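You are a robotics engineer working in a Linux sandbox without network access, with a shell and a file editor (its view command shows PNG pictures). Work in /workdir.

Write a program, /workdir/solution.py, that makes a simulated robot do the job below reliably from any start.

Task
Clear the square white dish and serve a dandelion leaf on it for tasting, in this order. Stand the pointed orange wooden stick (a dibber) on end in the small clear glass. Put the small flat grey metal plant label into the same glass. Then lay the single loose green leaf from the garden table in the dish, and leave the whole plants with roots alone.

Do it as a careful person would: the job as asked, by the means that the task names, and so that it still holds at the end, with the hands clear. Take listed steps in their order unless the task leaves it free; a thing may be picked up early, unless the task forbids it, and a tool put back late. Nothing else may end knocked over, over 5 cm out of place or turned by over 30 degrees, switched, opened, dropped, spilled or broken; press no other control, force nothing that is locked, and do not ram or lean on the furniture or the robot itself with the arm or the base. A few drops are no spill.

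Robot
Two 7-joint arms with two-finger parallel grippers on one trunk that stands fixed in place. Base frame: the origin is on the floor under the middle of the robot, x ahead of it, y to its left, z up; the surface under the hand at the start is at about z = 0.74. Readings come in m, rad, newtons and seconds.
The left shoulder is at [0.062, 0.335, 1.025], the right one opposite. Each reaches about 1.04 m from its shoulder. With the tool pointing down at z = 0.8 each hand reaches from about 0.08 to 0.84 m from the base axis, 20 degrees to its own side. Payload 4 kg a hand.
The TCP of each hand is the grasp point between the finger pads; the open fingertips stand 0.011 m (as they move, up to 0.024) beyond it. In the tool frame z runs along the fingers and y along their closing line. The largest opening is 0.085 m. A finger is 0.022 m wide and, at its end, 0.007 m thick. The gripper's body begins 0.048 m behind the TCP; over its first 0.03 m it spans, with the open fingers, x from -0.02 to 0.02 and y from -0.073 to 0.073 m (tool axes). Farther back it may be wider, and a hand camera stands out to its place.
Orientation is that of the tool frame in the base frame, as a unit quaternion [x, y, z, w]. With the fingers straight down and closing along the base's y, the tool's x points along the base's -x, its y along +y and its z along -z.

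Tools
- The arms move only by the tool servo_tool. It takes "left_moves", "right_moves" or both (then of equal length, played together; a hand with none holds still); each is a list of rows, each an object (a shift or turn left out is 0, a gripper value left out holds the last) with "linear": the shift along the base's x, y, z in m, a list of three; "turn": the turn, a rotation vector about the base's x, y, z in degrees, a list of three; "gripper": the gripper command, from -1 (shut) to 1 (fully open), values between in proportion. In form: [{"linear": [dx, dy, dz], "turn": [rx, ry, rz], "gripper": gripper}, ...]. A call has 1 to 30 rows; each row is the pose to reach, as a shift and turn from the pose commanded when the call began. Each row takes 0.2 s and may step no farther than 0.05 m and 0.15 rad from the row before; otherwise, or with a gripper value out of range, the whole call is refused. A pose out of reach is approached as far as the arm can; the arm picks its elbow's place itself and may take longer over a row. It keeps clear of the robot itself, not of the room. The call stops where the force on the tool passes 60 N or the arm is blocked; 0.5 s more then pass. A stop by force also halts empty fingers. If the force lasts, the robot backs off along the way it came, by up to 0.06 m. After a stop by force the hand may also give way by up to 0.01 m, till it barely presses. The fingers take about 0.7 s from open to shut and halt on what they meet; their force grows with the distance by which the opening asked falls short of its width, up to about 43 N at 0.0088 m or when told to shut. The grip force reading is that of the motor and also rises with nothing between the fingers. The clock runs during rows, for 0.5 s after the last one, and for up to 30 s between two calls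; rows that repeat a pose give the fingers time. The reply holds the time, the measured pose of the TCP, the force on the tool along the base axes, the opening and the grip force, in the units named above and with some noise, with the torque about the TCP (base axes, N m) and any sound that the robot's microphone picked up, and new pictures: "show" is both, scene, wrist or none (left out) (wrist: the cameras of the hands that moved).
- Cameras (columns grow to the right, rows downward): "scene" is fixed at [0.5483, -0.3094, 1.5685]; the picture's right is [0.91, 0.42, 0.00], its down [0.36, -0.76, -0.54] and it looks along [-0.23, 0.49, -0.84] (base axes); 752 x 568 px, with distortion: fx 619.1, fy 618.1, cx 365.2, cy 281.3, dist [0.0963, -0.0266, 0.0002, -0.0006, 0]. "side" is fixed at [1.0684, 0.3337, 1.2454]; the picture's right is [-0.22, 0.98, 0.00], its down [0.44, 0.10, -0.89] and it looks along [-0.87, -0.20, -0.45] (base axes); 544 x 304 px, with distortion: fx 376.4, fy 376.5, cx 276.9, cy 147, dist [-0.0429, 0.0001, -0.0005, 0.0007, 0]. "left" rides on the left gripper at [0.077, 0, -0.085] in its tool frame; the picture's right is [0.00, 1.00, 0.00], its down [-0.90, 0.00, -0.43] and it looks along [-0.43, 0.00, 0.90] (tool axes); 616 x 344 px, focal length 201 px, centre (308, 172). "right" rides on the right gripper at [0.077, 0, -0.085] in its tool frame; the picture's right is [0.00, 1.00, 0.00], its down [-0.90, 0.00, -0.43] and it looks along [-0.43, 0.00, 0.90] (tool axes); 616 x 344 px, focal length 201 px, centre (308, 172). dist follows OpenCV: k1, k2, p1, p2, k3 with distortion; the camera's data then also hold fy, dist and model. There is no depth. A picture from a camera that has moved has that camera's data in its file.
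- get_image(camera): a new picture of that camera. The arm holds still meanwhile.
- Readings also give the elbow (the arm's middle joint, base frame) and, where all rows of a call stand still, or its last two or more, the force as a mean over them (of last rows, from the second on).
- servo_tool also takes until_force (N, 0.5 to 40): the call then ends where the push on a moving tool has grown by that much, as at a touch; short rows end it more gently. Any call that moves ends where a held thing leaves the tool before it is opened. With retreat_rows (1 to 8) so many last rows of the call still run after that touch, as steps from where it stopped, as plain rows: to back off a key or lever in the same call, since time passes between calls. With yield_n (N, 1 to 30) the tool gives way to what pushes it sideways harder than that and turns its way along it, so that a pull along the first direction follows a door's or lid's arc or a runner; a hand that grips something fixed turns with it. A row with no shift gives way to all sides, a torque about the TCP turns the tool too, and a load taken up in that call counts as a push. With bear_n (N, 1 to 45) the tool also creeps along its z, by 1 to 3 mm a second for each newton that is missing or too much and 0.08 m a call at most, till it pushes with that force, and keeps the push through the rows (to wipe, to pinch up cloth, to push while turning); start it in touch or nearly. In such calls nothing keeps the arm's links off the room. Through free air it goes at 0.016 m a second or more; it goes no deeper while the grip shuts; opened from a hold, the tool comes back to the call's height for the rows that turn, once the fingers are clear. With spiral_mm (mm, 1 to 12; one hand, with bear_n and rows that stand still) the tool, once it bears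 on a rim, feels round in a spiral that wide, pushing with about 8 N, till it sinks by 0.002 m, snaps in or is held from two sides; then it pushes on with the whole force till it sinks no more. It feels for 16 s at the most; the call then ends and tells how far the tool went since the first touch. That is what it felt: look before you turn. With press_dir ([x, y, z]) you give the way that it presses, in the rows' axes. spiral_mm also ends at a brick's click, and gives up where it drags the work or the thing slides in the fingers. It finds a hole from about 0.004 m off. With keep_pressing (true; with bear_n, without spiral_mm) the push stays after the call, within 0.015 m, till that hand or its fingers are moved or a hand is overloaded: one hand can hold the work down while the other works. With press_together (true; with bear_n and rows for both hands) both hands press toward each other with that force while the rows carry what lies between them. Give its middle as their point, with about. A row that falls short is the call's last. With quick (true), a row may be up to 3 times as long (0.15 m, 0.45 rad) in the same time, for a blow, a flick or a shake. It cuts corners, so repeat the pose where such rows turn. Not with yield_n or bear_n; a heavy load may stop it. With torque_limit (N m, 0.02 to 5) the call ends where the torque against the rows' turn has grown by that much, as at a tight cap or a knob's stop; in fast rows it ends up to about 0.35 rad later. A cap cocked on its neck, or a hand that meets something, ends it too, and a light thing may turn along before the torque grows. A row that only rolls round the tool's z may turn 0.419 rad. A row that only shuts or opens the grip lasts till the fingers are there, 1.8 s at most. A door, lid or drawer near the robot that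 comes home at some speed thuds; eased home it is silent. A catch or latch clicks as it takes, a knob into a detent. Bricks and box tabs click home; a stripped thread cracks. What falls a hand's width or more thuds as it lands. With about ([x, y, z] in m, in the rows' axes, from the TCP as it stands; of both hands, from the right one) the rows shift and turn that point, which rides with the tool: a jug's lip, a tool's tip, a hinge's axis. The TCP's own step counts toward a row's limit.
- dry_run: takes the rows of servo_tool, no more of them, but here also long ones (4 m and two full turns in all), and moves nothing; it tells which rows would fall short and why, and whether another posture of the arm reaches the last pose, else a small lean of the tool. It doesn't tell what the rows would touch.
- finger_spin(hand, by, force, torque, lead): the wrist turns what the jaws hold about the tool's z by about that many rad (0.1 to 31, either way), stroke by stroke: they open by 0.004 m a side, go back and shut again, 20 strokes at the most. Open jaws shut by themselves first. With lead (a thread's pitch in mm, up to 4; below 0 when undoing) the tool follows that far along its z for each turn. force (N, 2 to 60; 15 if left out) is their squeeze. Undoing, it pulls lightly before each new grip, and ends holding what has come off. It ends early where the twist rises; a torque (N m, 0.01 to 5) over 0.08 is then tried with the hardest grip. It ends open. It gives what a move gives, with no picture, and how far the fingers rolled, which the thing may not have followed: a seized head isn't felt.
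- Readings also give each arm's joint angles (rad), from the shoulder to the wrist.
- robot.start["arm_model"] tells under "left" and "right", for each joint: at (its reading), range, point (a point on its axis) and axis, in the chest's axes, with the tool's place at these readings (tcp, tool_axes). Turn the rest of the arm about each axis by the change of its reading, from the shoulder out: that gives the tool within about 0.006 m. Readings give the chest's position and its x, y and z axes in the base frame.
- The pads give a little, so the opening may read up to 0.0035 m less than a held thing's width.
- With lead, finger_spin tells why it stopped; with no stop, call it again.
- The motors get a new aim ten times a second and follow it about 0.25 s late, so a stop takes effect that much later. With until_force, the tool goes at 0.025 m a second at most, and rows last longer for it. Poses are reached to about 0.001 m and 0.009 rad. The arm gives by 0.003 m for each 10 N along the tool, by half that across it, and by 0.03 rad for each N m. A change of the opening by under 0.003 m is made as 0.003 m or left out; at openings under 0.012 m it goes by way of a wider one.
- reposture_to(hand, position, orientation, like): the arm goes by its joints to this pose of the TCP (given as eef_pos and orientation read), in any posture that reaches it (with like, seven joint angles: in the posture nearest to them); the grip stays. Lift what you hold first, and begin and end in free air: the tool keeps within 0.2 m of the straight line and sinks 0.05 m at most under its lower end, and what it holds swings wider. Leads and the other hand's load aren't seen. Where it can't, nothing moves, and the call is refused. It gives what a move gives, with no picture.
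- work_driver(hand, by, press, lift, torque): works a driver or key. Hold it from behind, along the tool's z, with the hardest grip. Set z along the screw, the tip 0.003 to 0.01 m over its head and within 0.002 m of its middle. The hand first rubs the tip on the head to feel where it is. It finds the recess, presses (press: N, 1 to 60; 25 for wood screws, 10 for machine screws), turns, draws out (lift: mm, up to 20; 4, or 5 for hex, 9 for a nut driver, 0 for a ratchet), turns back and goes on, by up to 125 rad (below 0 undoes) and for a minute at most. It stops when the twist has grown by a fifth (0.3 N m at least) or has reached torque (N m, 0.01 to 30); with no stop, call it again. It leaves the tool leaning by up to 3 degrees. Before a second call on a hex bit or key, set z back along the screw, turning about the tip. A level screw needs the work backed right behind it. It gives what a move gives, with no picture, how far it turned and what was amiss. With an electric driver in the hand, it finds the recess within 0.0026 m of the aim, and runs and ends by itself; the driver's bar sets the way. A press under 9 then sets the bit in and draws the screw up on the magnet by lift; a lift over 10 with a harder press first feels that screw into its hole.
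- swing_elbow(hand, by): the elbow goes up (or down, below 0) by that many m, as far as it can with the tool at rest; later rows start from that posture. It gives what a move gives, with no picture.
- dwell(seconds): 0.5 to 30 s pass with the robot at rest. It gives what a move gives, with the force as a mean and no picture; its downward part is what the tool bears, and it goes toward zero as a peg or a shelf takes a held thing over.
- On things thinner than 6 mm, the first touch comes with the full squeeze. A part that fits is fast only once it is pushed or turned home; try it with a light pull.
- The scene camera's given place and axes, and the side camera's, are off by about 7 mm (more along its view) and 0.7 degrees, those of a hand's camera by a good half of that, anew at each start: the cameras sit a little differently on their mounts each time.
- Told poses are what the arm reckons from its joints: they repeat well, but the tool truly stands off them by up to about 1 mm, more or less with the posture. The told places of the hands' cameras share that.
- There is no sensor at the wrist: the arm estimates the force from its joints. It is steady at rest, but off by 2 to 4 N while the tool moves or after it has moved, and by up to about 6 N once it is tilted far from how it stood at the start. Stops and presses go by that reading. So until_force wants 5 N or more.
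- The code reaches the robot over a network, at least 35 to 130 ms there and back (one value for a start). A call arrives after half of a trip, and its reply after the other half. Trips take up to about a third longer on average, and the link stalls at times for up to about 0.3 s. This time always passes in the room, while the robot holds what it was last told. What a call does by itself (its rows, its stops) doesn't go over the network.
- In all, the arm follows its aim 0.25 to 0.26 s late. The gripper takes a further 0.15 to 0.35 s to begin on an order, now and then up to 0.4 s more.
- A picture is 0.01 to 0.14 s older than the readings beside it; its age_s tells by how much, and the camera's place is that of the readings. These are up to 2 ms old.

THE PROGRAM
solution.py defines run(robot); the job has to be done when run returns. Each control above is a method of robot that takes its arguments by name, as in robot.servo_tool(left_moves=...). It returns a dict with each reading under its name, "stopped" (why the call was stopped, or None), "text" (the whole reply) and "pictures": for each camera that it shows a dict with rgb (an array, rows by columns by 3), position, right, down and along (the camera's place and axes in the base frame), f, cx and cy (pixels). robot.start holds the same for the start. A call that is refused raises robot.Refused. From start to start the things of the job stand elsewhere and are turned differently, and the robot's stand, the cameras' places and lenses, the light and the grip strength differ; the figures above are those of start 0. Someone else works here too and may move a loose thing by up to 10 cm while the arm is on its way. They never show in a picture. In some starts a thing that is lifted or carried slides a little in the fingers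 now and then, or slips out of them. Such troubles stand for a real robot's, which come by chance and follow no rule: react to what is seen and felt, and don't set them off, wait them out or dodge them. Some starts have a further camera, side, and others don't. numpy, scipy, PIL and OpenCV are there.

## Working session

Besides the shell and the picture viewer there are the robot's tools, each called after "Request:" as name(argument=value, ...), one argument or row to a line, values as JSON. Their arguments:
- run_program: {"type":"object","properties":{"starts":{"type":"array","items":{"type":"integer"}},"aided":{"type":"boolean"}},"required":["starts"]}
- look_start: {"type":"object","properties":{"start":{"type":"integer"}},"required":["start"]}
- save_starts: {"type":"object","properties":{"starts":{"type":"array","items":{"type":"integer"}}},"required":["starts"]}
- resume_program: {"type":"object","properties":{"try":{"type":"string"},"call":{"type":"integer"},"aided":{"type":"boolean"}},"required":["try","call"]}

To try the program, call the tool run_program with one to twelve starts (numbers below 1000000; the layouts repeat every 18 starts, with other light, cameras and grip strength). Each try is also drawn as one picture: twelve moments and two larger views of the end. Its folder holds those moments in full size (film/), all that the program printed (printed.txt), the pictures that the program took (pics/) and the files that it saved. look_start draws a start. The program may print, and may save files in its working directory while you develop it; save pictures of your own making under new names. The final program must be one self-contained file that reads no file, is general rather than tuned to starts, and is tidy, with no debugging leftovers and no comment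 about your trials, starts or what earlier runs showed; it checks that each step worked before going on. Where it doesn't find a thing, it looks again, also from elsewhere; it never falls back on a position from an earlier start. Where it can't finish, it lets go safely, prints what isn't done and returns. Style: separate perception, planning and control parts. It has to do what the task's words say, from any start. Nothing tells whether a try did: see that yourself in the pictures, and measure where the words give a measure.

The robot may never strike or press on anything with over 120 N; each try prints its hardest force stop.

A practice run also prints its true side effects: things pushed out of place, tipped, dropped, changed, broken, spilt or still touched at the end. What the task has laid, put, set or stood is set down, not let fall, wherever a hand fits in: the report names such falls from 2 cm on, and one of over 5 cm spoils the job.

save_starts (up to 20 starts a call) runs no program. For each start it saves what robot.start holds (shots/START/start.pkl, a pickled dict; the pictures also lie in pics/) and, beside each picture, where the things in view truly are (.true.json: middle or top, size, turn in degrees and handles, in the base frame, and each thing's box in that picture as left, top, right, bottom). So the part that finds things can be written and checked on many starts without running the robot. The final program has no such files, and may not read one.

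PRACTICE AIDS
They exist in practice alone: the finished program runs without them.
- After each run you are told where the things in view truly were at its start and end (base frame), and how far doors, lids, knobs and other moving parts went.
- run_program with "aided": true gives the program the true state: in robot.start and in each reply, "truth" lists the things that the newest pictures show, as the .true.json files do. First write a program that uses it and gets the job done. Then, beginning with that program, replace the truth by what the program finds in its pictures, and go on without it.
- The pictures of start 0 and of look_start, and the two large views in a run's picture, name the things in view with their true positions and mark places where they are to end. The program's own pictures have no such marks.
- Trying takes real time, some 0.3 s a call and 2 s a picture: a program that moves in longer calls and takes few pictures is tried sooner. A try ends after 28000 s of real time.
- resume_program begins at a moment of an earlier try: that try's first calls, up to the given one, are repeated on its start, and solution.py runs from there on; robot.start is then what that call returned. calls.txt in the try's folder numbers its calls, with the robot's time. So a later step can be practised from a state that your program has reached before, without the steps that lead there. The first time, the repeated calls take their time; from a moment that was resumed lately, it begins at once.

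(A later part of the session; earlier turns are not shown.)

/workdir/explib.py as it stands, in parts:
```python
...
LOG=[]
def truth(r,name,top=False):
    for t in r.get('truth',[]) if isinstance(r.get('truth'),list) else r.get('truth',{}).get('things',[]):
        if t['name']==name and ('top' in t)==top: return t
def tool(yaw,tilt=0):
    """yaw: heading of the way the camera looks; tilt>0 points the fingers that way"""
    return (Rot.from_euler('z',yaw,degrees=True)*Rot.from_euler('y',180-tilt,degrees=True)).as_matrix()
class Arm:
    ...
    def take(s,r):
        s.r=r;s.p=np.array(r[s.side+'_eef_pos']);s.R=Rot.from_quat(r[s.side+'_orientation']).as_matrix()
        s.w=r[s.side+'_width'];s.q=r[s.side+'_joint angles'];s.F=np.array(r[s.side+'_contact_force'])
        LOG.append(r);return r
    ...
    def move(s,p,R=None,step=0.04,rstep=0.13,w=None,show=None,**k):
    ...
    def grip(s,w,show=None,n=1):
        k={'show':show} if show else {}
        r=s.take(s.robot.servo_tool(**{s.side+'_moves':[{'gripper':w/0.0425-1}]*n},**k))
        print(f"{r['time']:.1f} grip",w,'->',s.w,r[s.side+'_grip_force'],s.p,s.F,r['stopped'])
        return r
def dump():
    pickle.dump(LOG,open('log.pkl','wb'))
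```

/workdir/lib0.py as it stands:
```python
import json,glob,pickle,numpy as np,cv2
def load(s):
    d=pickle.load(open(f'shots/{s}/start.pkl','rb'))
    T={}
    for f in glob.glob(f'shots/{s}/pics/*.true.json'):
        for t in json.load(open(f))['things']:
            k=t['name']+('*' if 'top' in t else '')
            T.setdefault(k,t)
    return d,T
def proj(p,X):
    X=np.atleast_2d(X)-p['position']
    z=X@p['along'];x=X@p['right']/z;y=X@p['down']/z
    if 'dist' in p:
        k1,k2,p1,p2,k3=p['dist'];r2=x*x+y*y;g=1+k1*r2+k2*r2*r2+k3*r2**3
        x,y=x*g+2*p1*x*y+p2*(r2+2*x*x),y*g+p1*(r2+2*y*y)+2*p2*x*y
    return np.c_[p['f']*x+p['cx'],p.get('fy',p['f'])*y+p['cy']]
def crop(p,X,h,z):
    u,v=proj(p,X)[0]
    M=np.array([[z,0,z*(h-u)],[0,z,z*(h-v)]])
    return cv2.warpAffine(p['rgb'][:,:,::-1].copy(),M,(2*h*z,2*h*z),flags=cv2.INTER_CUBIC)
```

```bash
cd /workdir; ls runs/002_start0 runs/002_start0/pics; cut -c1-420 runs/002_start0/printed.txt | head -90
```

```text
runs/002_start0:
calls.txt
film
film.png
log.pkl
pics
printed.txt
solution.py

runs/002_start0/pics:
000_left.json
000_left.png
000_right.json
000_right.png
000_scene.json
000_scene.png
000_side.json
000_side.png
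004_left.json
004_left.png
006_left.json
006_left.png
007_left.json
007_left.png
008_left.json
008_left.png
010_left.json
010_left.png
011_left.json
011_left.png
012_left.json
012_left.png
014_left.json
014_left.png
015_left.json
015_left.png
018_left.json
018_left.png
019_left.json
019_left.png
020_left.json
020_left.png
021_left.json
021_left.png
023_left.json
023_left.png
024_left.json
024_left.png
062_left.json
062_left.png
062_scene.json
062_scene.png
<class 'list'> ['Refused', 'start']
3.1 move right [ 0.3  -0.42  1.08] -> [ 0.3003 -0.4201  1.0797] ang 0.26 w 0.0853 gf 0.2 F [-1.2  1.5 -1.4] q [0.988, -0.356, 0.972, 1.89, 0.29, 1.463, 3.063] None
time: 3.1
left_eef_pos: [0.5368, 0.4269, 1.053]
left_orientation: [0.0, 1.0, 0.0, 0.0]
left_contact_force: [-0.3, -0.8, 0.4]
left_torque: [0.24, -0.06, -0.02]
left_width: 0.0853
left_grip_force: 0.1
left_joint angles: [0.314, 0.518, 0.894, 1.307, -0.398, 1.497, -2.601]
left_elbow: [0.2649, 0.2711, 1.388]
right_eef_pos: [0.3003, -0.4201, 1.0797]
right_orientation: [0.0, 1.0, 0.002, 0.0]
right_contact_force: [-1.2, 1.5, -1.4]
right_torque: [-0.28, -0.13, 0.12]
right_width: 0.0853
right_grip_force: 0.2
right_joint angles: [0.988, -0.356, 0.972, 1.89, 0.29, 1.463, 3.063]
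right_elbow: [-0.0109, -0.453, 1.421]
right joints allow a turn about the tool's z of: [6.283, -0.873]
chest position: [0.0, 0.0, 1.0247]
chest axes: [[1.0, 0.0, 0.0], [0.0, 1.0, -0.0001], [0.0, 0.0001, 1.0]]
dict_keys(['stopped', 'text', 'time', 'left_eef_pos', 'left_orientation', 'left_contact_force', 'left_torque', 'left_width', 'left_grip_force', 'left_joint angles', 'left_elbow', 'right_eef_pos', 'right_orientation', 'right_contact_force', 'right_torque', 'right_width', 'right_grip_force', 'right_joint angles', 'right_elbow', "right joints allow a turn about the tool's z of", 'chest position', 'chest axes', 'truth', 
{'stopped': None, 'text': 'left hand would fall short: row 1 (row 1: joint 6, 7 at its end (1 is at the shoulder); short by 0.001 m and 0.576 rad; another posture of the arm reaches the last pose)', 'left hand would fall short': 'row 1 (row 1: joint 6, 7 at its end (1 is at the shoulder); short by 0.001 m and 0.576 rad; another posture of the arm reaches the last pose)', 'truth': [{'name': 'wooden dibber', 'centre': 
{'stopped': None, 'text': 'every row is in reach', 'every row is in reach': '', 'truth': [{'name': 'wooden dibber', 'centre': [0.48, 0.162, 0.76], 'size': [0.128, 0.018, 0.018], 'yaw': 161.0, 'tilt': 5, 'foot_top_z': [0.745, 0.774]}, {'name': 'small glass', 'top': [0.343, 0.22, 0.749], 'size': [0.034, 0.034], 'yaw': -33.0}, {'name': 'zinc plant label', 'centre': [0.515, 0.171, 0.747], 'size': [0.058, 0.01, 0.002], 'y
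5.3 move left [0.48 0.2  0.98] -> [0.4802 0.2001 0.9793] ang 0.11 w 0.0853 gf 0.1 F [ 0.4 -0.5  1. ] q [0.969, 0.504, 1.021, 1.644, -0.449, 1.25, -2.998] None
6.7 move left [0.46 0.2  0.9 ] -> [0.4603 0.2    0.9001] ang 0.27 w 0.0853 gf 0.0 F [ 0.  -1.4  0.1] q [0.764, 0.799, 0.929, 1.503, -0.572, 1.513, -2.883] None
8.8 move left [0.48 0.2  0.9 ] -> [0.4798 0.1994 0.9007] ang 0.57 w 0.0853 gf 0.0 F [-1.9  0.3  1.2] q [0.833, 0.668, 0.801, 1.606, -0.382, 1.216, -2.309] None
11.0 move left [0.48 0.18 0.9 ] -> [0.4793 0.1804 0.8994] ang 0.28 w 0.0853 gf 0.1 F [0.8 0.7 1.1] q [0.728, 0.515, 0.565, 1.756, -0.323, 0.962, -1.609] None
13.1 move left [0.46 0.18 0.9 ] -> [0.4606 0.1801 0.9   ] ang 0.24 w 0.0853 gf 0.1 F [ 0.6 -0.5  0.5] q [0.796, 0.431, 0.443, 1.878, -0.031, 0.803, -1.159] None
15.2 move left [0.42 0.18 0.9 ] -> [0.4196 0.1804 0.901 ] ang 0.16 w 0.0853 gf 0.0 F [ 1.2 -0.9  0.7] q [0.51, 0.368, 0.159, 1.923, -0.077, 0.853, -0.312] None
17.1 move left [0.42 0.18 0.9 ] -> [0.4202 0.1798 0.8992] ang 0.27 w 0.0853 gf 0.1 F [-0.4 -1.4  2. ] q [1.33, 0.272, 0.85, 2.395, 0.503, 0.127, -1.031] None
20.5 move left [0.4  0.22 0.9 ] -> [0.4005 0.2198 0.9007] ang 0.11 w 0.0853 gf 0.1 F [ 1.3 -0.9  1. ] q [0.908, 0.372, 0.78, 2.033, -0.34, 0.866, -1.508] None
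23.8 move left [0.36 0.22 0.86] -> [0.3597 0.22   0.8594] ang 0.53 w 0.0853 gf 0.0 F [ 2.5 -1.   0.4] q [1.197, 0.531, 1.162, 2.213, -0.674, 0.822, -2.731] None
25.2 move left [0.42 0.33 0.86] -> [0.4203 0.3304 0.8599] ang 0.47 w 0.0853 gf 0.0 F [-0.4 -1.5  2.1] q [0.745, 0.583, 1.079, 2.086, -0.684, 0.885, -2.414] None
26.3 grip 0.06 -> 0.0603 0.1 [0.4202 0.3302 0.8599] [-0.5 -1.   1.5] None
27.5 grip 0.04 -> 0.0405 0.1 [0.4202 0.3302 0.8599] [-0.5 -0.9  1.5] None
28.6 grip 0.03 -> 0.0304 0.0 [0.4202 0.3302 0.8599] [-0.6 -1.   1.5] None
29.8 grip 0.02 -> 0.0204 0.2 [0.4202 0.3302 0.8599] [-0.5 -1.   1.5] None
30.9 grip 0.01 -> 0.0104 0.1 [0.4202 0.3302 0.8599] [-0.6 -0.9  1.5] None
32.1 grip 0.0 -> 0.0 31.4 [0.4202 0.3302 0.8599] [-0.6 -0.9  1.4] None
time: 32.1
left_eef_pos: [0.4202, 0.3302, 0.8599]
left_orientation: [-0.002, 1.0, -0.002, -0.002]
left_contact_force: [-0.6, -0.9, 1.4]
left_mean force: [-0.57, -0.93, 1.54]
left_torque: [0.19, -0.2, -0.02]
left_width: 0.0
left_grip_force: 31.4
left_joint angles: [0.749, 0.583, 1.079, 2.087, -0.682, 0.883, -2.414]
left_elbow: [0.2389, 0.1759, 1.3729]
right_eef_pos: [0.3003, -0.4199, 1.0797]
right_orientation: [0.001, 1.0, 0.0, 0.0]
right_contact_force: [0.8, 0.4, -1.3]
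right_mean force: [0.77, 0.41, -1.32]
right_torque: [-0.17, 0.02, 0.07]
right_width: 0.0853
right_grip_force: 0.1
right_joint angles: [0.983, -0.353, 0.965, 1.89, 0.29, 1.461, 3.06]
right_elbow: [-0.0111, -0.4512, 1.4221]
left joints allow a turn about the tool's z of: [6.283, -1.222]
chest position: [0.0, -0.0001, 1.0247]
chest axes: [[1.0, 0.0, 0.0], [0.0, 1.0, 0.0], [0.0, 0.0, 1.0]]
32.8 grip 0.0 -> 0.0 31.2 [0.4202 0.3302 0.8599] [-0.6 -1.   1.5] None
33.9 move left [0.42 0.33 0.78] -> [0.4189 0.3303 0.7804] ang 0.00 w 0.0 gf 31.7 F [0.4 1.2 0. ] q [0.599, 0.73, 0.873, 2.161, -0.927, 0.696, -2.218] None
36.9 move left [0.42  0.33  0.755] -> [0.4203 0.3294 0.7637] ang 0.00 w 0.0 gf 31.9 F [-1.5 -0.6  1.1] q [0.567, 0.763, 0.826, 2.164, -0.984, 0.661, -2.176] stopped in row 11 (left hand): the force on the tool changed by as much as was asked; the commanded pose now lies on the row's line, as far along as the tool got
time: 36.9
left_eef_pos: [0.4203, 0.3294, 0.7637]
left_orientation: [-0.002, 1.0, -0.002, -0.002]
left_contact_force: [-1.5, -0.6, 1.1]
left_torque: [0.03, -0.29, -0.01]
left_width: 0.0
left_grip_force: 31.9
left_joint angles: [0.567, 0.763, 0.826, 2.164, -0.984, 0.661, -2.176]
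left_elbow: [0.312, 0.1782, 1.3261]
right_eef_pos: [0.3003, -0.4199, 1.0797]
right_orientation: [0.001, 1.0, 0.0, 0.0]
right_contact_force: [-0.1, -1.0, 0.0]
right_torque: [0.02, -0.13, 0.12]
right_width: 0.0853
right_grip_force: 0.1
right_joint angles: [0.983, -0.353, 0.965, 1.89, 0.29, 1.461, 3.06]
right_elbow: [-0.0109, -0.451, 1.4221]
left joints allow a turn about the tool's z of: [6.283, -1.047]
chest position: [0.0, -0.0001, 1.0247]
chest axes: [[1.0, 0.0, 0.0], [0.0, 1.0, 0.0], [0.0, 0.0, 1.0]]
stopped in row 11 (left hand): the force on the tool changed by as much as was asked; the commanded pose now lies on the row's line, as far along as the tool got
[0.4204 0.3294 0.7637] [-1.3 -0.5  0.7]
39.1 move left [0.42 0.33 0.78] -> [0.4195 0.3309 0.7805] ang 0.11 w 0.0 gf 32.0 F [ 0.1 -0.5 -2.2] q [0.595, 0.728, 0.871, 2.159, -0.929, 0.695, -2.215] None
40.3 grip 0.02 -> 0.02 0.0 [0.4195 0.3308 0.7805] [ 0.3 -0.5 -2.2] None
```

```bash
cd /workdir; cat > mont.py <<'E'
import sys,cv2,glob,numpy as np,os
# usage: mont.py out cols scale files...
out,cols,sc=sys.argv[1],int(sys.argv[2]),float(sys.argv[3]);fs=sys.argv[4:]
ims=[]
for f in fs:
    m=cv2.imread(f);m=cv2.resize(m,None,fx=sc,fy=sc,interpolation=cv2.INTER_CUBIC if sc>1 else cv2.INTER_AREA)
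    cv2.putText(m,os.path.basename(f)[:-4],(5,18),0,0.6,(0,0,255),2);ims.append(m)
h=max(m.shape[0] for m in ims);w=max(m.shape[1] for m in ims)
ims=[cv2.copyMakeBorder(m,0,h-m.shape[0],0,w-m.shape[1],0) for m in ims]
while len(ims)%cols: ims.append(ims[0]*0)
cv2.imwrite(out,np.vstack([np.hstack(ims[i:i+cols]) for i in range(0,len(ims),cols)]))
E
P=runs/002_start0/pics; python3 mont.py v/a.png 3 1 $P/0{04,06,07,08,10,11,12,14,15,19,21,24}_left.png; cat runs/002_start0/calls.txt | head -20 | cut -c1-200; cat $P/006_left.json
```

```text
1 3.1 s servo_tool
2 3.1 s dry_run
3 3.2 s dry_run
4 5.3 s servo_tool
5 6.7 s servo_tool
6 8.8 s servo_tool
7 11.0 s servo_tool
8 13.1 s servo_tool
9 15.2 s servo_tool
10 17.1 s servo_tool
11 20.5 s servo_tool
12 23.8 s servo_tool
13 25.2 s servo_tool
14 26.3 s servo_tool
15 27.5 s servo_tool
16 28.6 s servo_tool
17 29.8 s servo_tool
18 30.9 s servo_tool
19 32.1 s servo_tool
20 32.8 s servo_tool
{"position": [0.4175, 0.199, 1.006], "right": [0.0034, 1.0, 0.0028], "down": [0.9951, -0.0036, 0.0987], "along": [0.0987, 0.0024, -0.9951], "f": 200.7, "cx": 308.0, "cy": 172.0, "age_s": 0.035}
```

View /workdir/v/a.png

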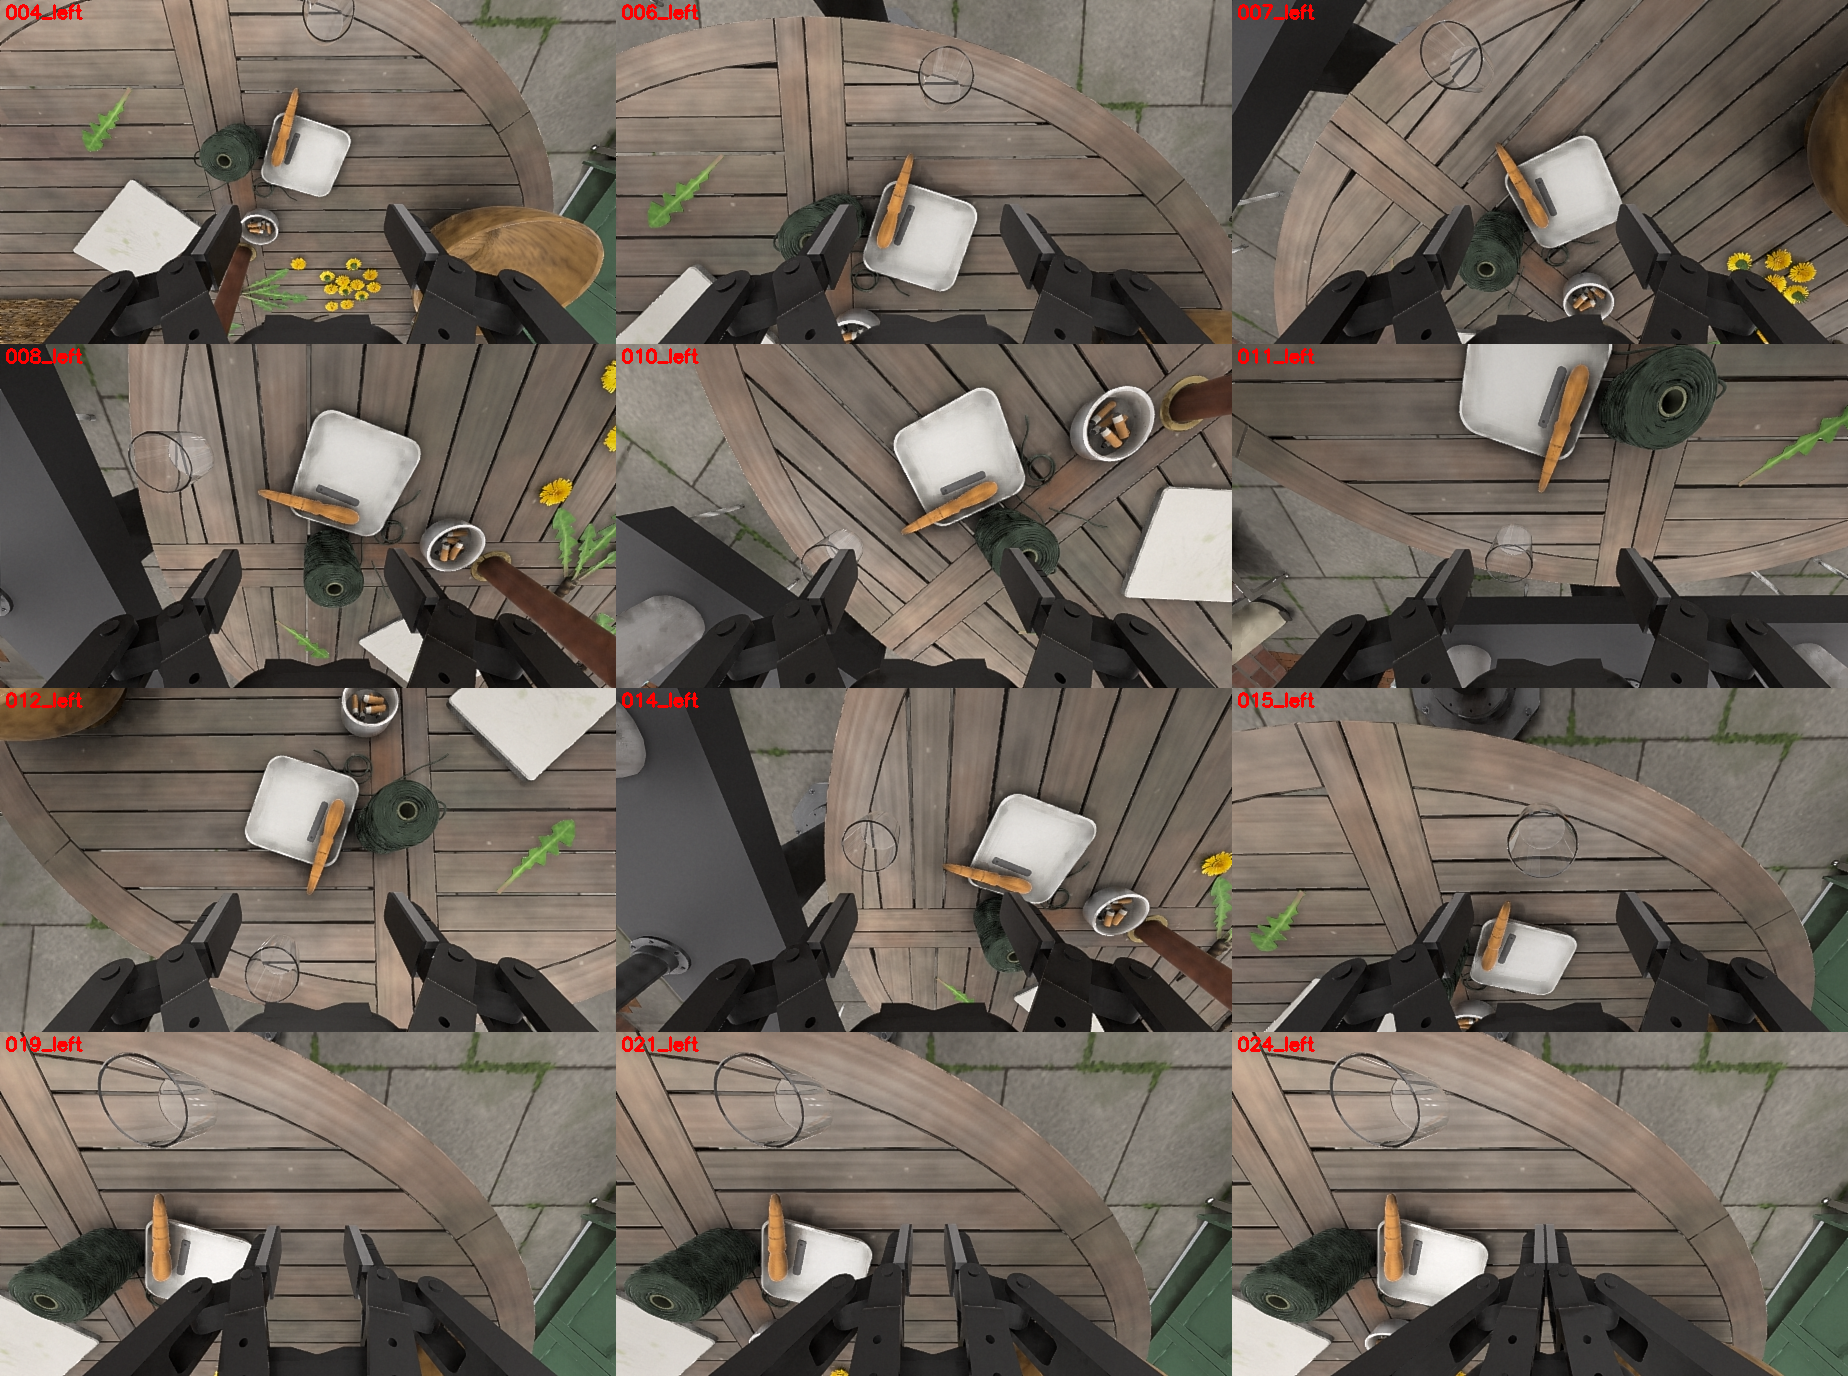

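```bash
cd /workdir; cat > exp2.py <<'E'
def run(robot):
    try: go(robot)
    finally: dump()
def go(robot):
    L=Arm(robot,'left');Rr=Arm(robot,'right')
    Rr.move([0.40,-0.2,1.05],tool(-90))
    r=Rr.move([0.45,-0.03,1.03],tool(-90,-90))
    L.take(r)
    for p,yaw,w in (([0.45,0.16,0.95],0,0.02),([0.45,0.16,0.87],0,0.02),([0.45,0.16,0.95],-90,0.02),([0.45,0.16,0.87],-90,0.02),([0.45,0.12,1.02],-90,0.012),([0.45,0.12,1.02],-180,0.012),([0.45,0.18,0.92],-270,0.03)):
        L.move(p,tool(yaw),w=w)
        L.take(robot.dwell(seconds=0.5))
        r=robot.get_image(camera='right');LOG.append(r)
    print(r.keys(), r['text'])
E
cat explib.py exp2.py > solution.py
```

```text
(no output)
```

Request:
run_program(
  starts=[12],
  aided=true,
)

```text
start 12: the program ran to its end; ended at 31 s after 23 calls; force stops 0; side effects: none; picture: runs/003_start12/film.png
truly, at the start (base frame, m): wooden dibber middle [0.48, 0.113, 0.76], turned 161.0 degrees; small glass top [0.47, 0.297, 0.749], turned 34.0 degrees; zinc plant label middle [0.514, 0.121, 0.747], turned -22.0 degrees; dandelion leaf middle [0.47, -0.171, 0.741], its own corners [[0.418, -0.118, 0.741], [0.481, -0.215, 0.743], [0.514, -0.204, 0.743], [0.423, -0.114, 0.741]], 100% lying open; dish top [0.527, 0.141, 0.746], turned 71.0 degrees; small glass middle [0.47, 0.297, 0.769], turned 34.0 degrees; twine spool middle [0.506, 0.036, 0.778], turned 90.0 degrees; short twine middle [0.591, -0.023, 0.741]; twine end middle [0.552, 0.032, 0.752]; cigarette stub middle [0.661, 0.046, 0.76], turned 98.0 degrees; cigarette stub middle [0.668, 0.036, 0.753], turned 170.0 degrees; twine coil middle [0.592, 0.064, 0.742]; wooden salad bowl middle [0.715, 0.46, 0.795], turned 90.0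 degrees; cigarette stub middle [0.675, 0.048, 0.76], turned 78.0 degrees; cigarette stub middle [0.674, 0.047, 0.753], turned -174.0 degrees; chopping board middle [0.714, -0.21, 0.744], turned -48.0 degrees
truly, at the end (base frame, m): wooden dibber middle [0.48, 0.113, 0.76], turned 161.0 degrees; small glass top [0.47, 0.297, 0.749], turned 34.0 degrees; zinc plant label middle [0.514, 0.121, 0.747], turned -22.0 degrees; dandelion leaf middle [0.47, -0.171, 0.741], its own corners [[0.418, -0.118, 0.741], [0.481, -0.215, 0.743], [0.514, -0.204, 0.743], [0.423, -0.114, 0.741]], 100% lying open; dish top [0.527, 0.141, 0.746], turned 71.0 degrees; square dish middle [0.527, 0.141, 0.749], turned 71.0 degrees; small glass middle [0.47, 0.297, 0.769], turned 34.0 degrees; twine spool middle [0.506, 0.036, 0.778], turned 90.0 degrees; twine end middle [0.552, 0.032, 0.752]; twine coil middle [0.592, 0.064, 0.742]; cigarette stub middle [0.661, 0.046, 0.76], turned 98.0 degrees; cigarette stub middle [0.672, 0.069, 0.753], turned -178.0 degrees; cigarette stub middle [0.667, 0.058, 0.753], turned 174.0 degrees; short twine middle [0.591, -0.023, 0.741]; cigarette stub middle [0.675, 0.048, 0.76], turned 78.0 degrees; ashtray middle [0.67, 0.052, 0.753], turned 90.0 degrees
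3.2 move right [ 0.4  -0.2   1.05] -> [ 0.3998 -0.2     1.0497] ang 0.33 w 0.0852 gf 0.1 F [-1.   0.  -0.6] q [0.087, 0.157, -0.325, 1.686, 0.054, 1.304, 1.147] None
6.6 move right [ 0.45 -0.03  1.03] -> [ 0.4503 -0.0297  1.0308] ang 0.46 w 0.0852 gf 0.1 F [-0.3  1.4  0. ] q [-0.4, 0.859, -0.543, 2.037, -1.407, 1.203, 2.782] None
8.8 move left [0.45 0.16 0.95] -> [0.4505 0.1596 0.9497] ang 0.34 w 0.02 gf 0.0 F [ 0.1 -0.5  0.3] q [1.107, 0.524, 1.044, 1.742, -0.485, 1.164, -3.068] None
11.3 move left [0.45 0.16 0.87] -> [0.4499 0.1599 0.8695] ang 0.41 w 0.02 gf 0.0 F [-0.8  0.4  0.2] q [1.093, 0.688, 1.065, 1.871, -0.712, 1.023, -2.857] None
15.8 move left [0.45 0.16 0.95] -> [0.45   0.1602 0.9498] ang 0.30 w 0.02 gf 0.1 F [ 1.1 -1.   0.1] q [0.922, 0.426, 0.728, 1.745, -0.319, 1.089, -1.66] None
18.2 move left [0.45 0.16 0.87] -> [0.4501 0.1599 0.8703] ang 0.20 w 0.02 gf 0.0 F [0.2 0.  0.4] q [0.859, 0.548, 0.654, 1.857, -0.426, 0.881, -1.573] None
20.9 move left [0.45 0.12 1.02] -> [0.4499 0.1191 1.02  ] ang 0.40 w 0.012 gf 0.1 F [ 1.4  0.5 -1. ] q [1.016, 0.396, 0.757, 1.543, -0.274, 1.309, -1.792] None
25.3 move left [0.45 0.12 1.02] -> [0.4498 0.1199 1.0203] ang 0.26 w 0.012 gf 0.1 F [ 0.3 -0.7  0.2] q [0.761, 0.353, 0.384, 1.529, -0.136, 1.29, -0.361] None
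29.7 move left [0.45 0.18 0.92] -> [0.4504 0.1806 0.9199] ang 0.34 w 0.03 gf 0.1 F [0.5 0.4 1. ] q [0.408, 0.396, 0.063, 1.799, -0.033, 0.948, 1.246] None
dict_keys(['stopped', 'text', 'taken', 'truth', 'pictures']) taken
```

```bash
cd /workdir; cat > grid.py <<'E'
from lib0 import *
from scipy.spatial.transform import Rotation as Rot
L=pickle.load(open('runs/003_start12/log.pkl','rb'))
out=[]
for i,r in enumerate(L):
    if 'taken' in r:
        a=L[i-1];p=np.array(a['left_eef_pos']);R=Rot.from_quat(a['left_orientation']).as_matrix()
        pic=r['pictures']['right']
        ax=0 if abs(R[0,0])>0.5 else 1
        u,z=np.meshgrid(np.arange(-0.12,0.12,0.0005),np.arange(-0.22,0.04,0.0005))
        X=p+u.reshape(-1,1)*R[:,ax]+z.reshape(-1,1)*R[:,2]
        uv=proj(pic,X).astype(np.float32).reshape(*u.shape,2)
        im=cv2.remap(pic['rgb'][:,:,::-1].copy(),uv[...,0],uv[...,1],cv2.INTER_CUBIC)
        im=(255*(im/255.)**0.6).astype(np.uint8)
        for k in range(-12,13,2):
            c=int((k/100+0.12)/0.0005);cv2.line(im,(c,0),(c,520),(0,200,255) if k else (0,0,255),1) if k%4==0 else None;cv2.putText(im,str(k),(c,512),0,0.35,(0,0,255),1)
        for k in range(-22,4,2):
            c=int((k/100+0.22)/0.0005);cv2.line(im,(0,c),(480,c),(0,200,255) if k else (0,0,255),1) if k%4==0 else None;cv2.putText(im,str(k),(0,c),0,0.35,(0,0,255),1)
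        cv2.putText(im,'xy'[ax],(30,30),0,1,(0,0,255),2)
        out.append(im)
out.append(out[0]*0)
cv2.imwrite('v/a.png',np.vstack([np.hstack(out[:4]),np.hstack(out[4:8])]))
E
python3 grid.py
```

```text
(no output)
```

View /workdir/v/a.png

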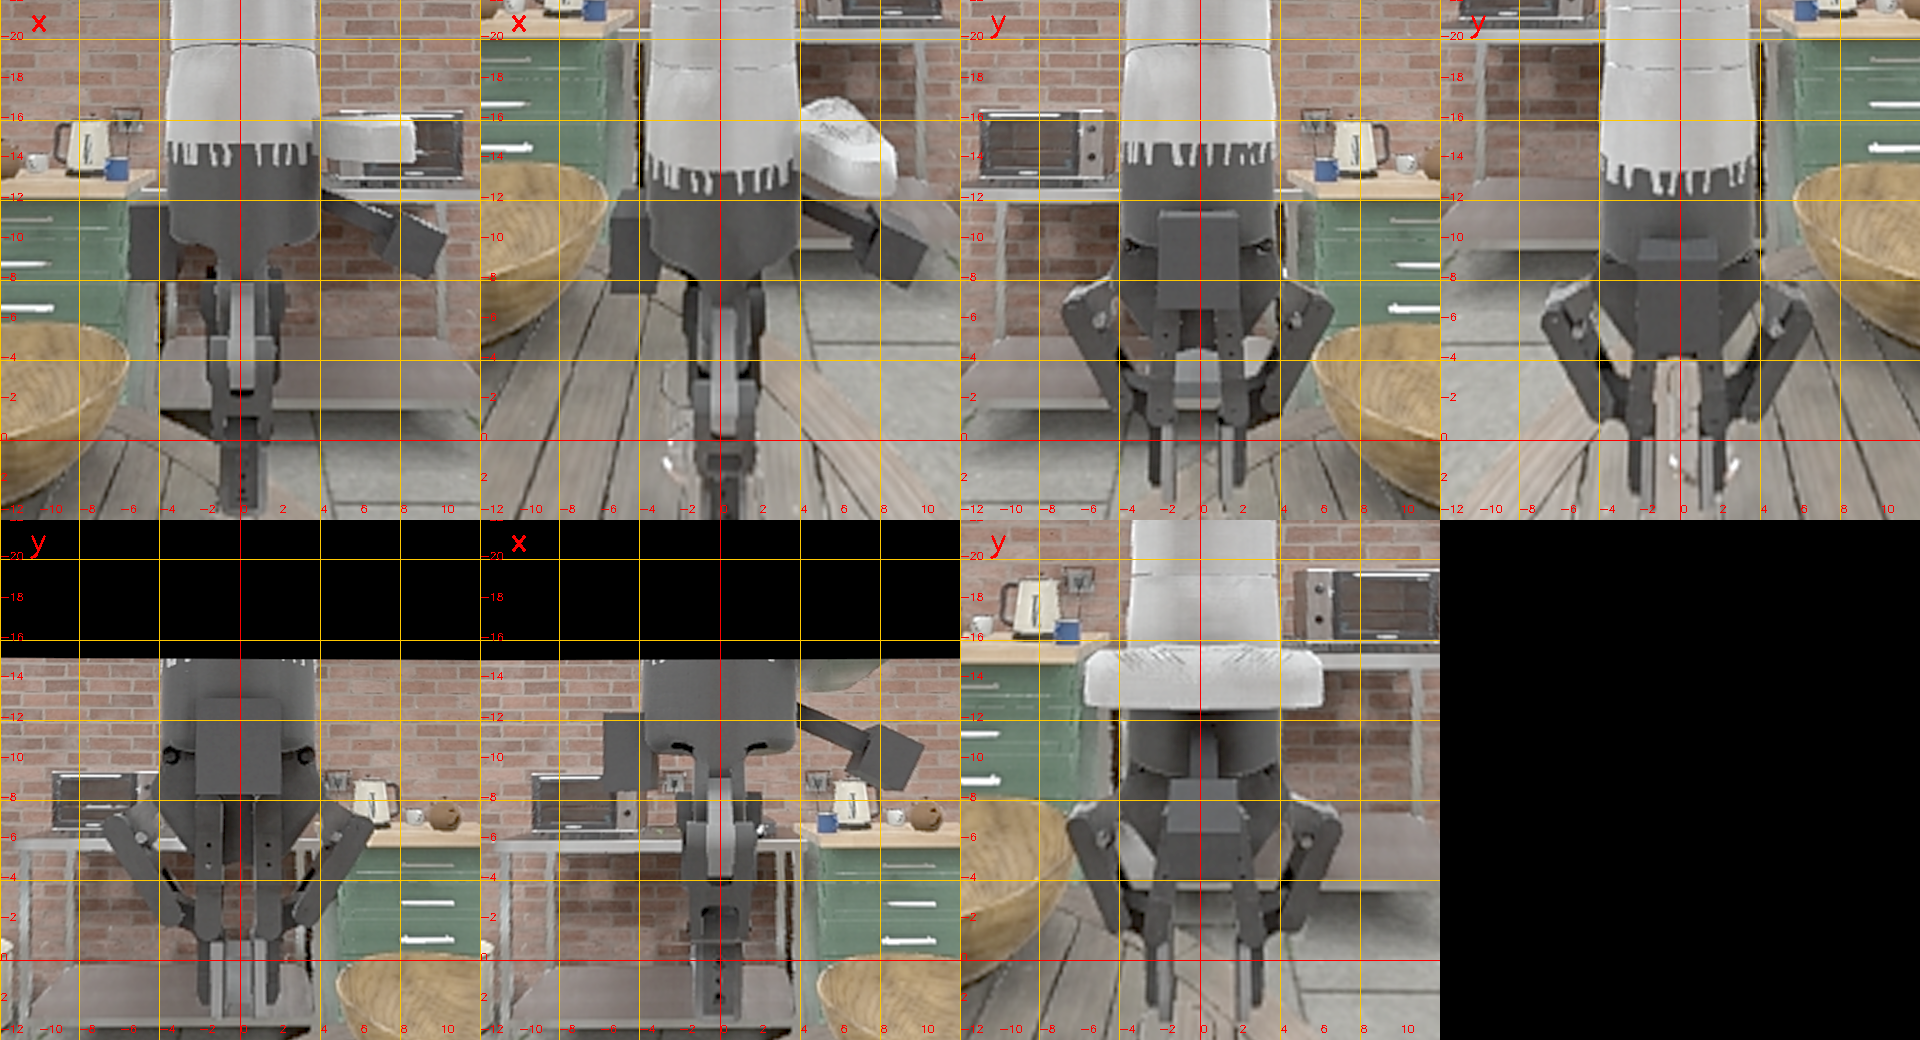

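```bash
cd /workdir; cat > exp3.py <<'E'
def run(robot):
    try: go(robot)
    finally: dump()
def U(v): v=np.array(v,float);return v/np.linalg.norm(v)
def D(yaw,el=0):
    a,e=np.radians([yaw,el]);return np.array([np.cos(a)*np.cos(e),np.sin(a)*np.cos(e),np.sin(e)])
def show(r,*names):
    for n in names: print('   T',truth(r,n))
Z=np.array([0,0,1.])
def go(robot):
    L=Arm(robot,'left');Rr=Arm(robot,'right')
    S=robot.start
    r=Rr.move([0.30,-0.42,1.08],tool(-30));L.take(r)
    g=np.array(truth(S,'small glass',True)['top'])
    L.move([0.48,0.18,0.93],tool(-100))
    r=L.move([0.44,0.15,0.90],tool(-199,-20),w=0.026,show='both')
    d=truth(r,'wooden dibber');u=D(d['yaw'],d['tilt']);e=np.array(d['centre'])-0.064*u
    R=Rot.from_rotvec(u*np.radians(12)).as_matrix()@tool(d['yaw'],-15)
    print(R[:,2])
    P=e+0.074*u-0.018*R[:,2]
    L.move(P-0.04*R[:,2],R,step=0.02,show='wrist')
    r=L.move(P,R,step=0.01,until_force=6,show='both');show(r,'wooden dibber','square dish')
    r=L.grip(0,show='both',n=2);show(r,'wooden dibber','square dish')
    e_t=L.R.T@(e-L.p);u_t=L.R.T@u
    print('in hand',e_t,u_t)
    r=L.move(L.p+0.09*Z,step=0.02,show='both');show(r,'wooden dibber','square dish')
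    head=-90;lean=18
    R0=tool(head,50);uw=D(head,90-lean)
    R=Rot.align_vectors([uw],[R0@u_t])[0].as_matrix()@R0
    ball=g+0.009*Z+0.004*D(head)
    P=ball-R@(e_t+0.009*u_t)
    r=L.move(P+0.075*Z-0.01*D(head),R,step=0.02,rstep=0.08,show='both');show(r,'wooden dibber')
    print('pred centre',L.p+L.R@(e_t+0.064*u_t))
    r=L.move(P+0.02*Z-0.01*D(head),R,step=0.01,show='both');show(r,'wooden dibber','small glass')
    r=L.move(P+0.004*Z,R,step=0.005,show='both');show(r,'wooden dibber','small glass')
    r=L.move(P-0.003*Z,R,step=0.001,until_force=5,show='both');show(r,'wooden dibber','small glass')
    r=L.grip(0.03,show='both',n=2);show(r,'wooden dibber','small glass')
    r=L.move(L.p-0.05*L.R[:,2],step=0.01,show='both');show(r,'wooden dibber','small glass')
    r=L.move(L.p+0.08*Z,step=0.02,show='both');show(r,'wooden dibber','small glass')
    # label
    r=L.move([0.46,0.13,0.90],tool(-202,-20),w=0.02,show='both');show(r,'wooden dibber','zinc plant label')
    t=truth(r,'zinc plant label');u=D(t['yaw']+180);c=np.array(t['centre'])
    R=tool(t['yaw']+180,-15)
    corner=c+0.023*u;corner[2]=0.746
    P=corner-R@np.array([-0.011,0,0.024])
    L.move(P+0.03*Z,R,step=0.02,show='wrist')
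    L.move(P+0.004*Z,R,step=0.01)
    r=L.move(P-0.004*Z,R,step=0.001,until_force=5,show='both');show(r,'zinc plant label','square dish')
    print('corner',L.p+L.R@np.array([-0.011,0,0.024]))
    r=L.grip(0.0,show='both',n=2);show(r,'zinc plant label','square dish')
    r=L.move(L.p+0.02*Z,step=0.004,show='both');show(r,'zinc plant label','square dish')
    r=L.move(L.p+0.08*Z,step=0.02,show='both');show(r,'zinc plant label','wooden dibber')
    r=L.move(L.p,tool(-160,45),rstep=0.08,show='both');show(r,'zinc plant label','wooden dibber')
    L.take(robot.dwell(seconds=20))
    r=L.grip(0.0,show='both');show(r,'zinc plant label','wooden dibber')
E
cat explib.py exp3.py > solution.py
```

```text
(no output)
```

Request:
run_program(
  starts=[12],
  aided=true,
)

```text
start 12: the program ran to its end; ended at 74 s after 24 calls; force stops 0; side effects: none; picture: runs/004_start12/film.png
truly, at the start (base frame, m): wooden dibber middle [0.48, 0.113, 0.76], turned 161.0 degrees; small glass top [0.47, 0.297, 0.749], turned 34.0 degrees; zinc plant label middle [0.514, 0.121, 0.747], turned -22.0 degrees; dandelion leaf middle [0.47, -0.171, 0.741], its own corners [[0.418, -0.118, 0.741], [0.481, -0.215, 0.743], [0.514, -0.204, 0.743], [0.423, -0.114, 0.741]], 100% lying open; dish top [0.527, 0.141, 0.746], turned 71.0 degrees; small glass middle [0.47, 0.297, 0.769], turned 34.0 degrees; twine spool middle [0.506, 0.036, 0.778], turned 90.0 degrees; short twine middle [0.591, -0.023, 0.741]; twine end middle [0.552, 0.032, 0.752]; cigarette stub middle [0.661, 0.046, 0.76], turned 98.0 degrees; cigarette stub middle [0.668, 0.036, 0.753], turned 170.0 degrees; twine coil middle [0.592, 0.064, 0.742]; wooden salad bowl middle [0.715, 0.46, 0.795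], turned 90.0 degrees; cigarette stub middle [0.675, 0.048, 0.76], turned 78.0 degrees; cigarette stub middle [0.674, 0.047, 0.753], turned -174.0 degrees; chopping board middle [0.714, -0.21, 0.744], turned -48.0 degrees
truly, at the end (base frame, m): wooden dibber middle [0.464, 0.278, 0.813], turned -116.0 degrees; small glass top [0.47, 0.297, 0.749], turned 34.0 degrees; zinc plant label middle [0.515, 0.121, 0.741], turned -16.0 degrees; dandelion leaf middle [0.47, -0.171, 0.741], its own corners [[0.418, -0.118, 0.741], [0.481, -0.215, 0.743], [0.514, -0.204, 0.743], [0.423, -0.114, 0.741]], 100% lying open; dish top [0.528, 0.143, 0.746], turned 71.0 degrees; twine spool middle [0.506, 0.036, 0.778], turned 90.0 degrees; square dish middle [0.528, 0.143, 0.749], turned 71.0 degrees; twine end middle [0.552, 0.032, 0.752]; twine coil middle [0.592, 0.064, 0.742]; small glass middle [0.47, 0.297, 0.769], turned 34.0 degrees; cigarette stub middle [0.661, 0.046, 0.76], turned 98.0 degrees; cigarette stub middle [0.667, 0.058, 0.753], turned 174.0 degrees; cigarette stub middle [0.672, 0.069, 0.753], turned -178.0 degrees; short twine middle [0.591, -0.023, 0.741]; cigarette stub middle [0.675, 0.048, 0.76], turned 78.0 degrees; ashtray middle [0.67, 0.052, 0.753], turned 90.0 degrees
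ong as the tool got
   T {'name': 'zinc plant label', 'centre': [0.515, 0.121, 0.747], 'size': [0.058, 0.01, 0.002], 'yaw': -22.0, 'tilt': 1, 'foot_top_z': [0.745, 0.748]}
   T {'name': 'square dish', 'centre': [0.528, 0.142, 0.748], 'size': [0.125, 0.124, 0.015], 'yaw': 71.0, 'tilt': 1, 'foot_top_z': [0.74, 0.757]}
corner [0.49347998 0.12886574 0.74586691]
45.2 grip 0.0 -> 0.0 27.3 [0.4975 0.1264 0.7725] [-0.4 -1.3  2.7] None
   T {'name': 'zinc plant label', 'centre': [0.515, 0.121, 0.741], 'size': [0.058, 0.01, 0.002], 'yaw': -16.0, 'tilt': 1, 'foot_top_z': [0.74, 0.742]}
   T {'name': 'square dish', 'centre': [0.528, 0.143, 0.749], 'size': [0.125, 0.124, 0.015], 'yaw': 71.0, 'tilt': 1, 'foot_top_z': [0.74, 0.757]}
47.2 move left [0.4975 0.1264 0.7925] -> [0.498  0.1275 0.7915] ang 0.11 w 0.0 gf 27.2 F [ 0.   0.2 -0.6] q [0.239, 0.658, -0.288, 1.991, 0.686, 0.311, -0.695] None
   T {'name': 'zinc plant label', 'centre': [0.515, 0.121, 0.741], 'size': [0.058, 0.01, 0.002], 'yaw': -16.0, 'tilt': 0, 'foot_top_z': [0.74, 0.742]}
   T {'name': 'square dish', 'centre': [0.528, 0.143, 0.749], 'size': [0.125, 0.124, 0.015], 'yaw': 71.0, 'tilt': 1, 'foot_top_z': [0.74, 0.757]}
48.8 move left [0.498  0.1275 0.8715] -> [0.4973 0.1276 0.8721] ang 0.00 w 0.0 gf 27.0 F [ 0.2 -0.1 -1.3] q [0.096, 0.518, -0.485, 1.918, 0.529, 0.548, -0.534] None
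   T {'name': 'zinc plant label', 'centre': [0.515, 0.121, 0.741], 'size': [0.058, 0.01, 0.002], 'yaw': -16.0, 'tilt': 0, 'foot_top_z': [0.74, 0.742]}
   T {'name': 'wooden dibber', 'centre': [0.464, 0.278, 0.813], 'size': [0.128, 0.018, 0.018], 'yaw': -116.0, 'tilt': 79, 'foot_top_z': [0.747, 0.878]}
52.9 move left [0.4973 0.1276 0.8721] -> [0.4975 0.1276 0.8713] ang 0.25 w 0.0 gf 27.5 F [ 0.4 -0.4  0.3] q [0.016, 1.134, -0.489, 0.916, -0.056, 1.772, -0.73] None
   T {'name': 'zinc plant label', 'centre': [0.515, 0.121, 0.741], 'size': [0.058, 0.01, 0.002], 'yaw': -16.0, 'tilt': 0, 'foot_top_z': [0.74, 0.742]}
   T {'name': 'wooden dibber', 'centre': [0.464, 0.278, 0.813], 'size': [0.128, 0.018, 0.018], 'yaw': -116.0, 'tilt': 79, 'foot_top_z': [0.747, 0.878]}
74.3 grip 0.0 -> 0.0 27.2 [0.4975 0.1276 0.8713] [ 0.5 -0.5  0.2] None
   T {'name': 'zinc plant label', 'centre': [0.515, 0.121, 0.741], 'size': [0.058, 0.01, 0.002], 'yaw': -16.0, 'tilt': 0, 'foot_top_z': [0.74, 0.742]}
   T {'name': 'wooden dibber', 'centre': [0.464, 0.278, 0.813], 'size': [0.128, 0.018, 0.018], 'yaw': -116.0, 'tilt': 79, 'foot_top_z': [0.747, 0.878]}
```

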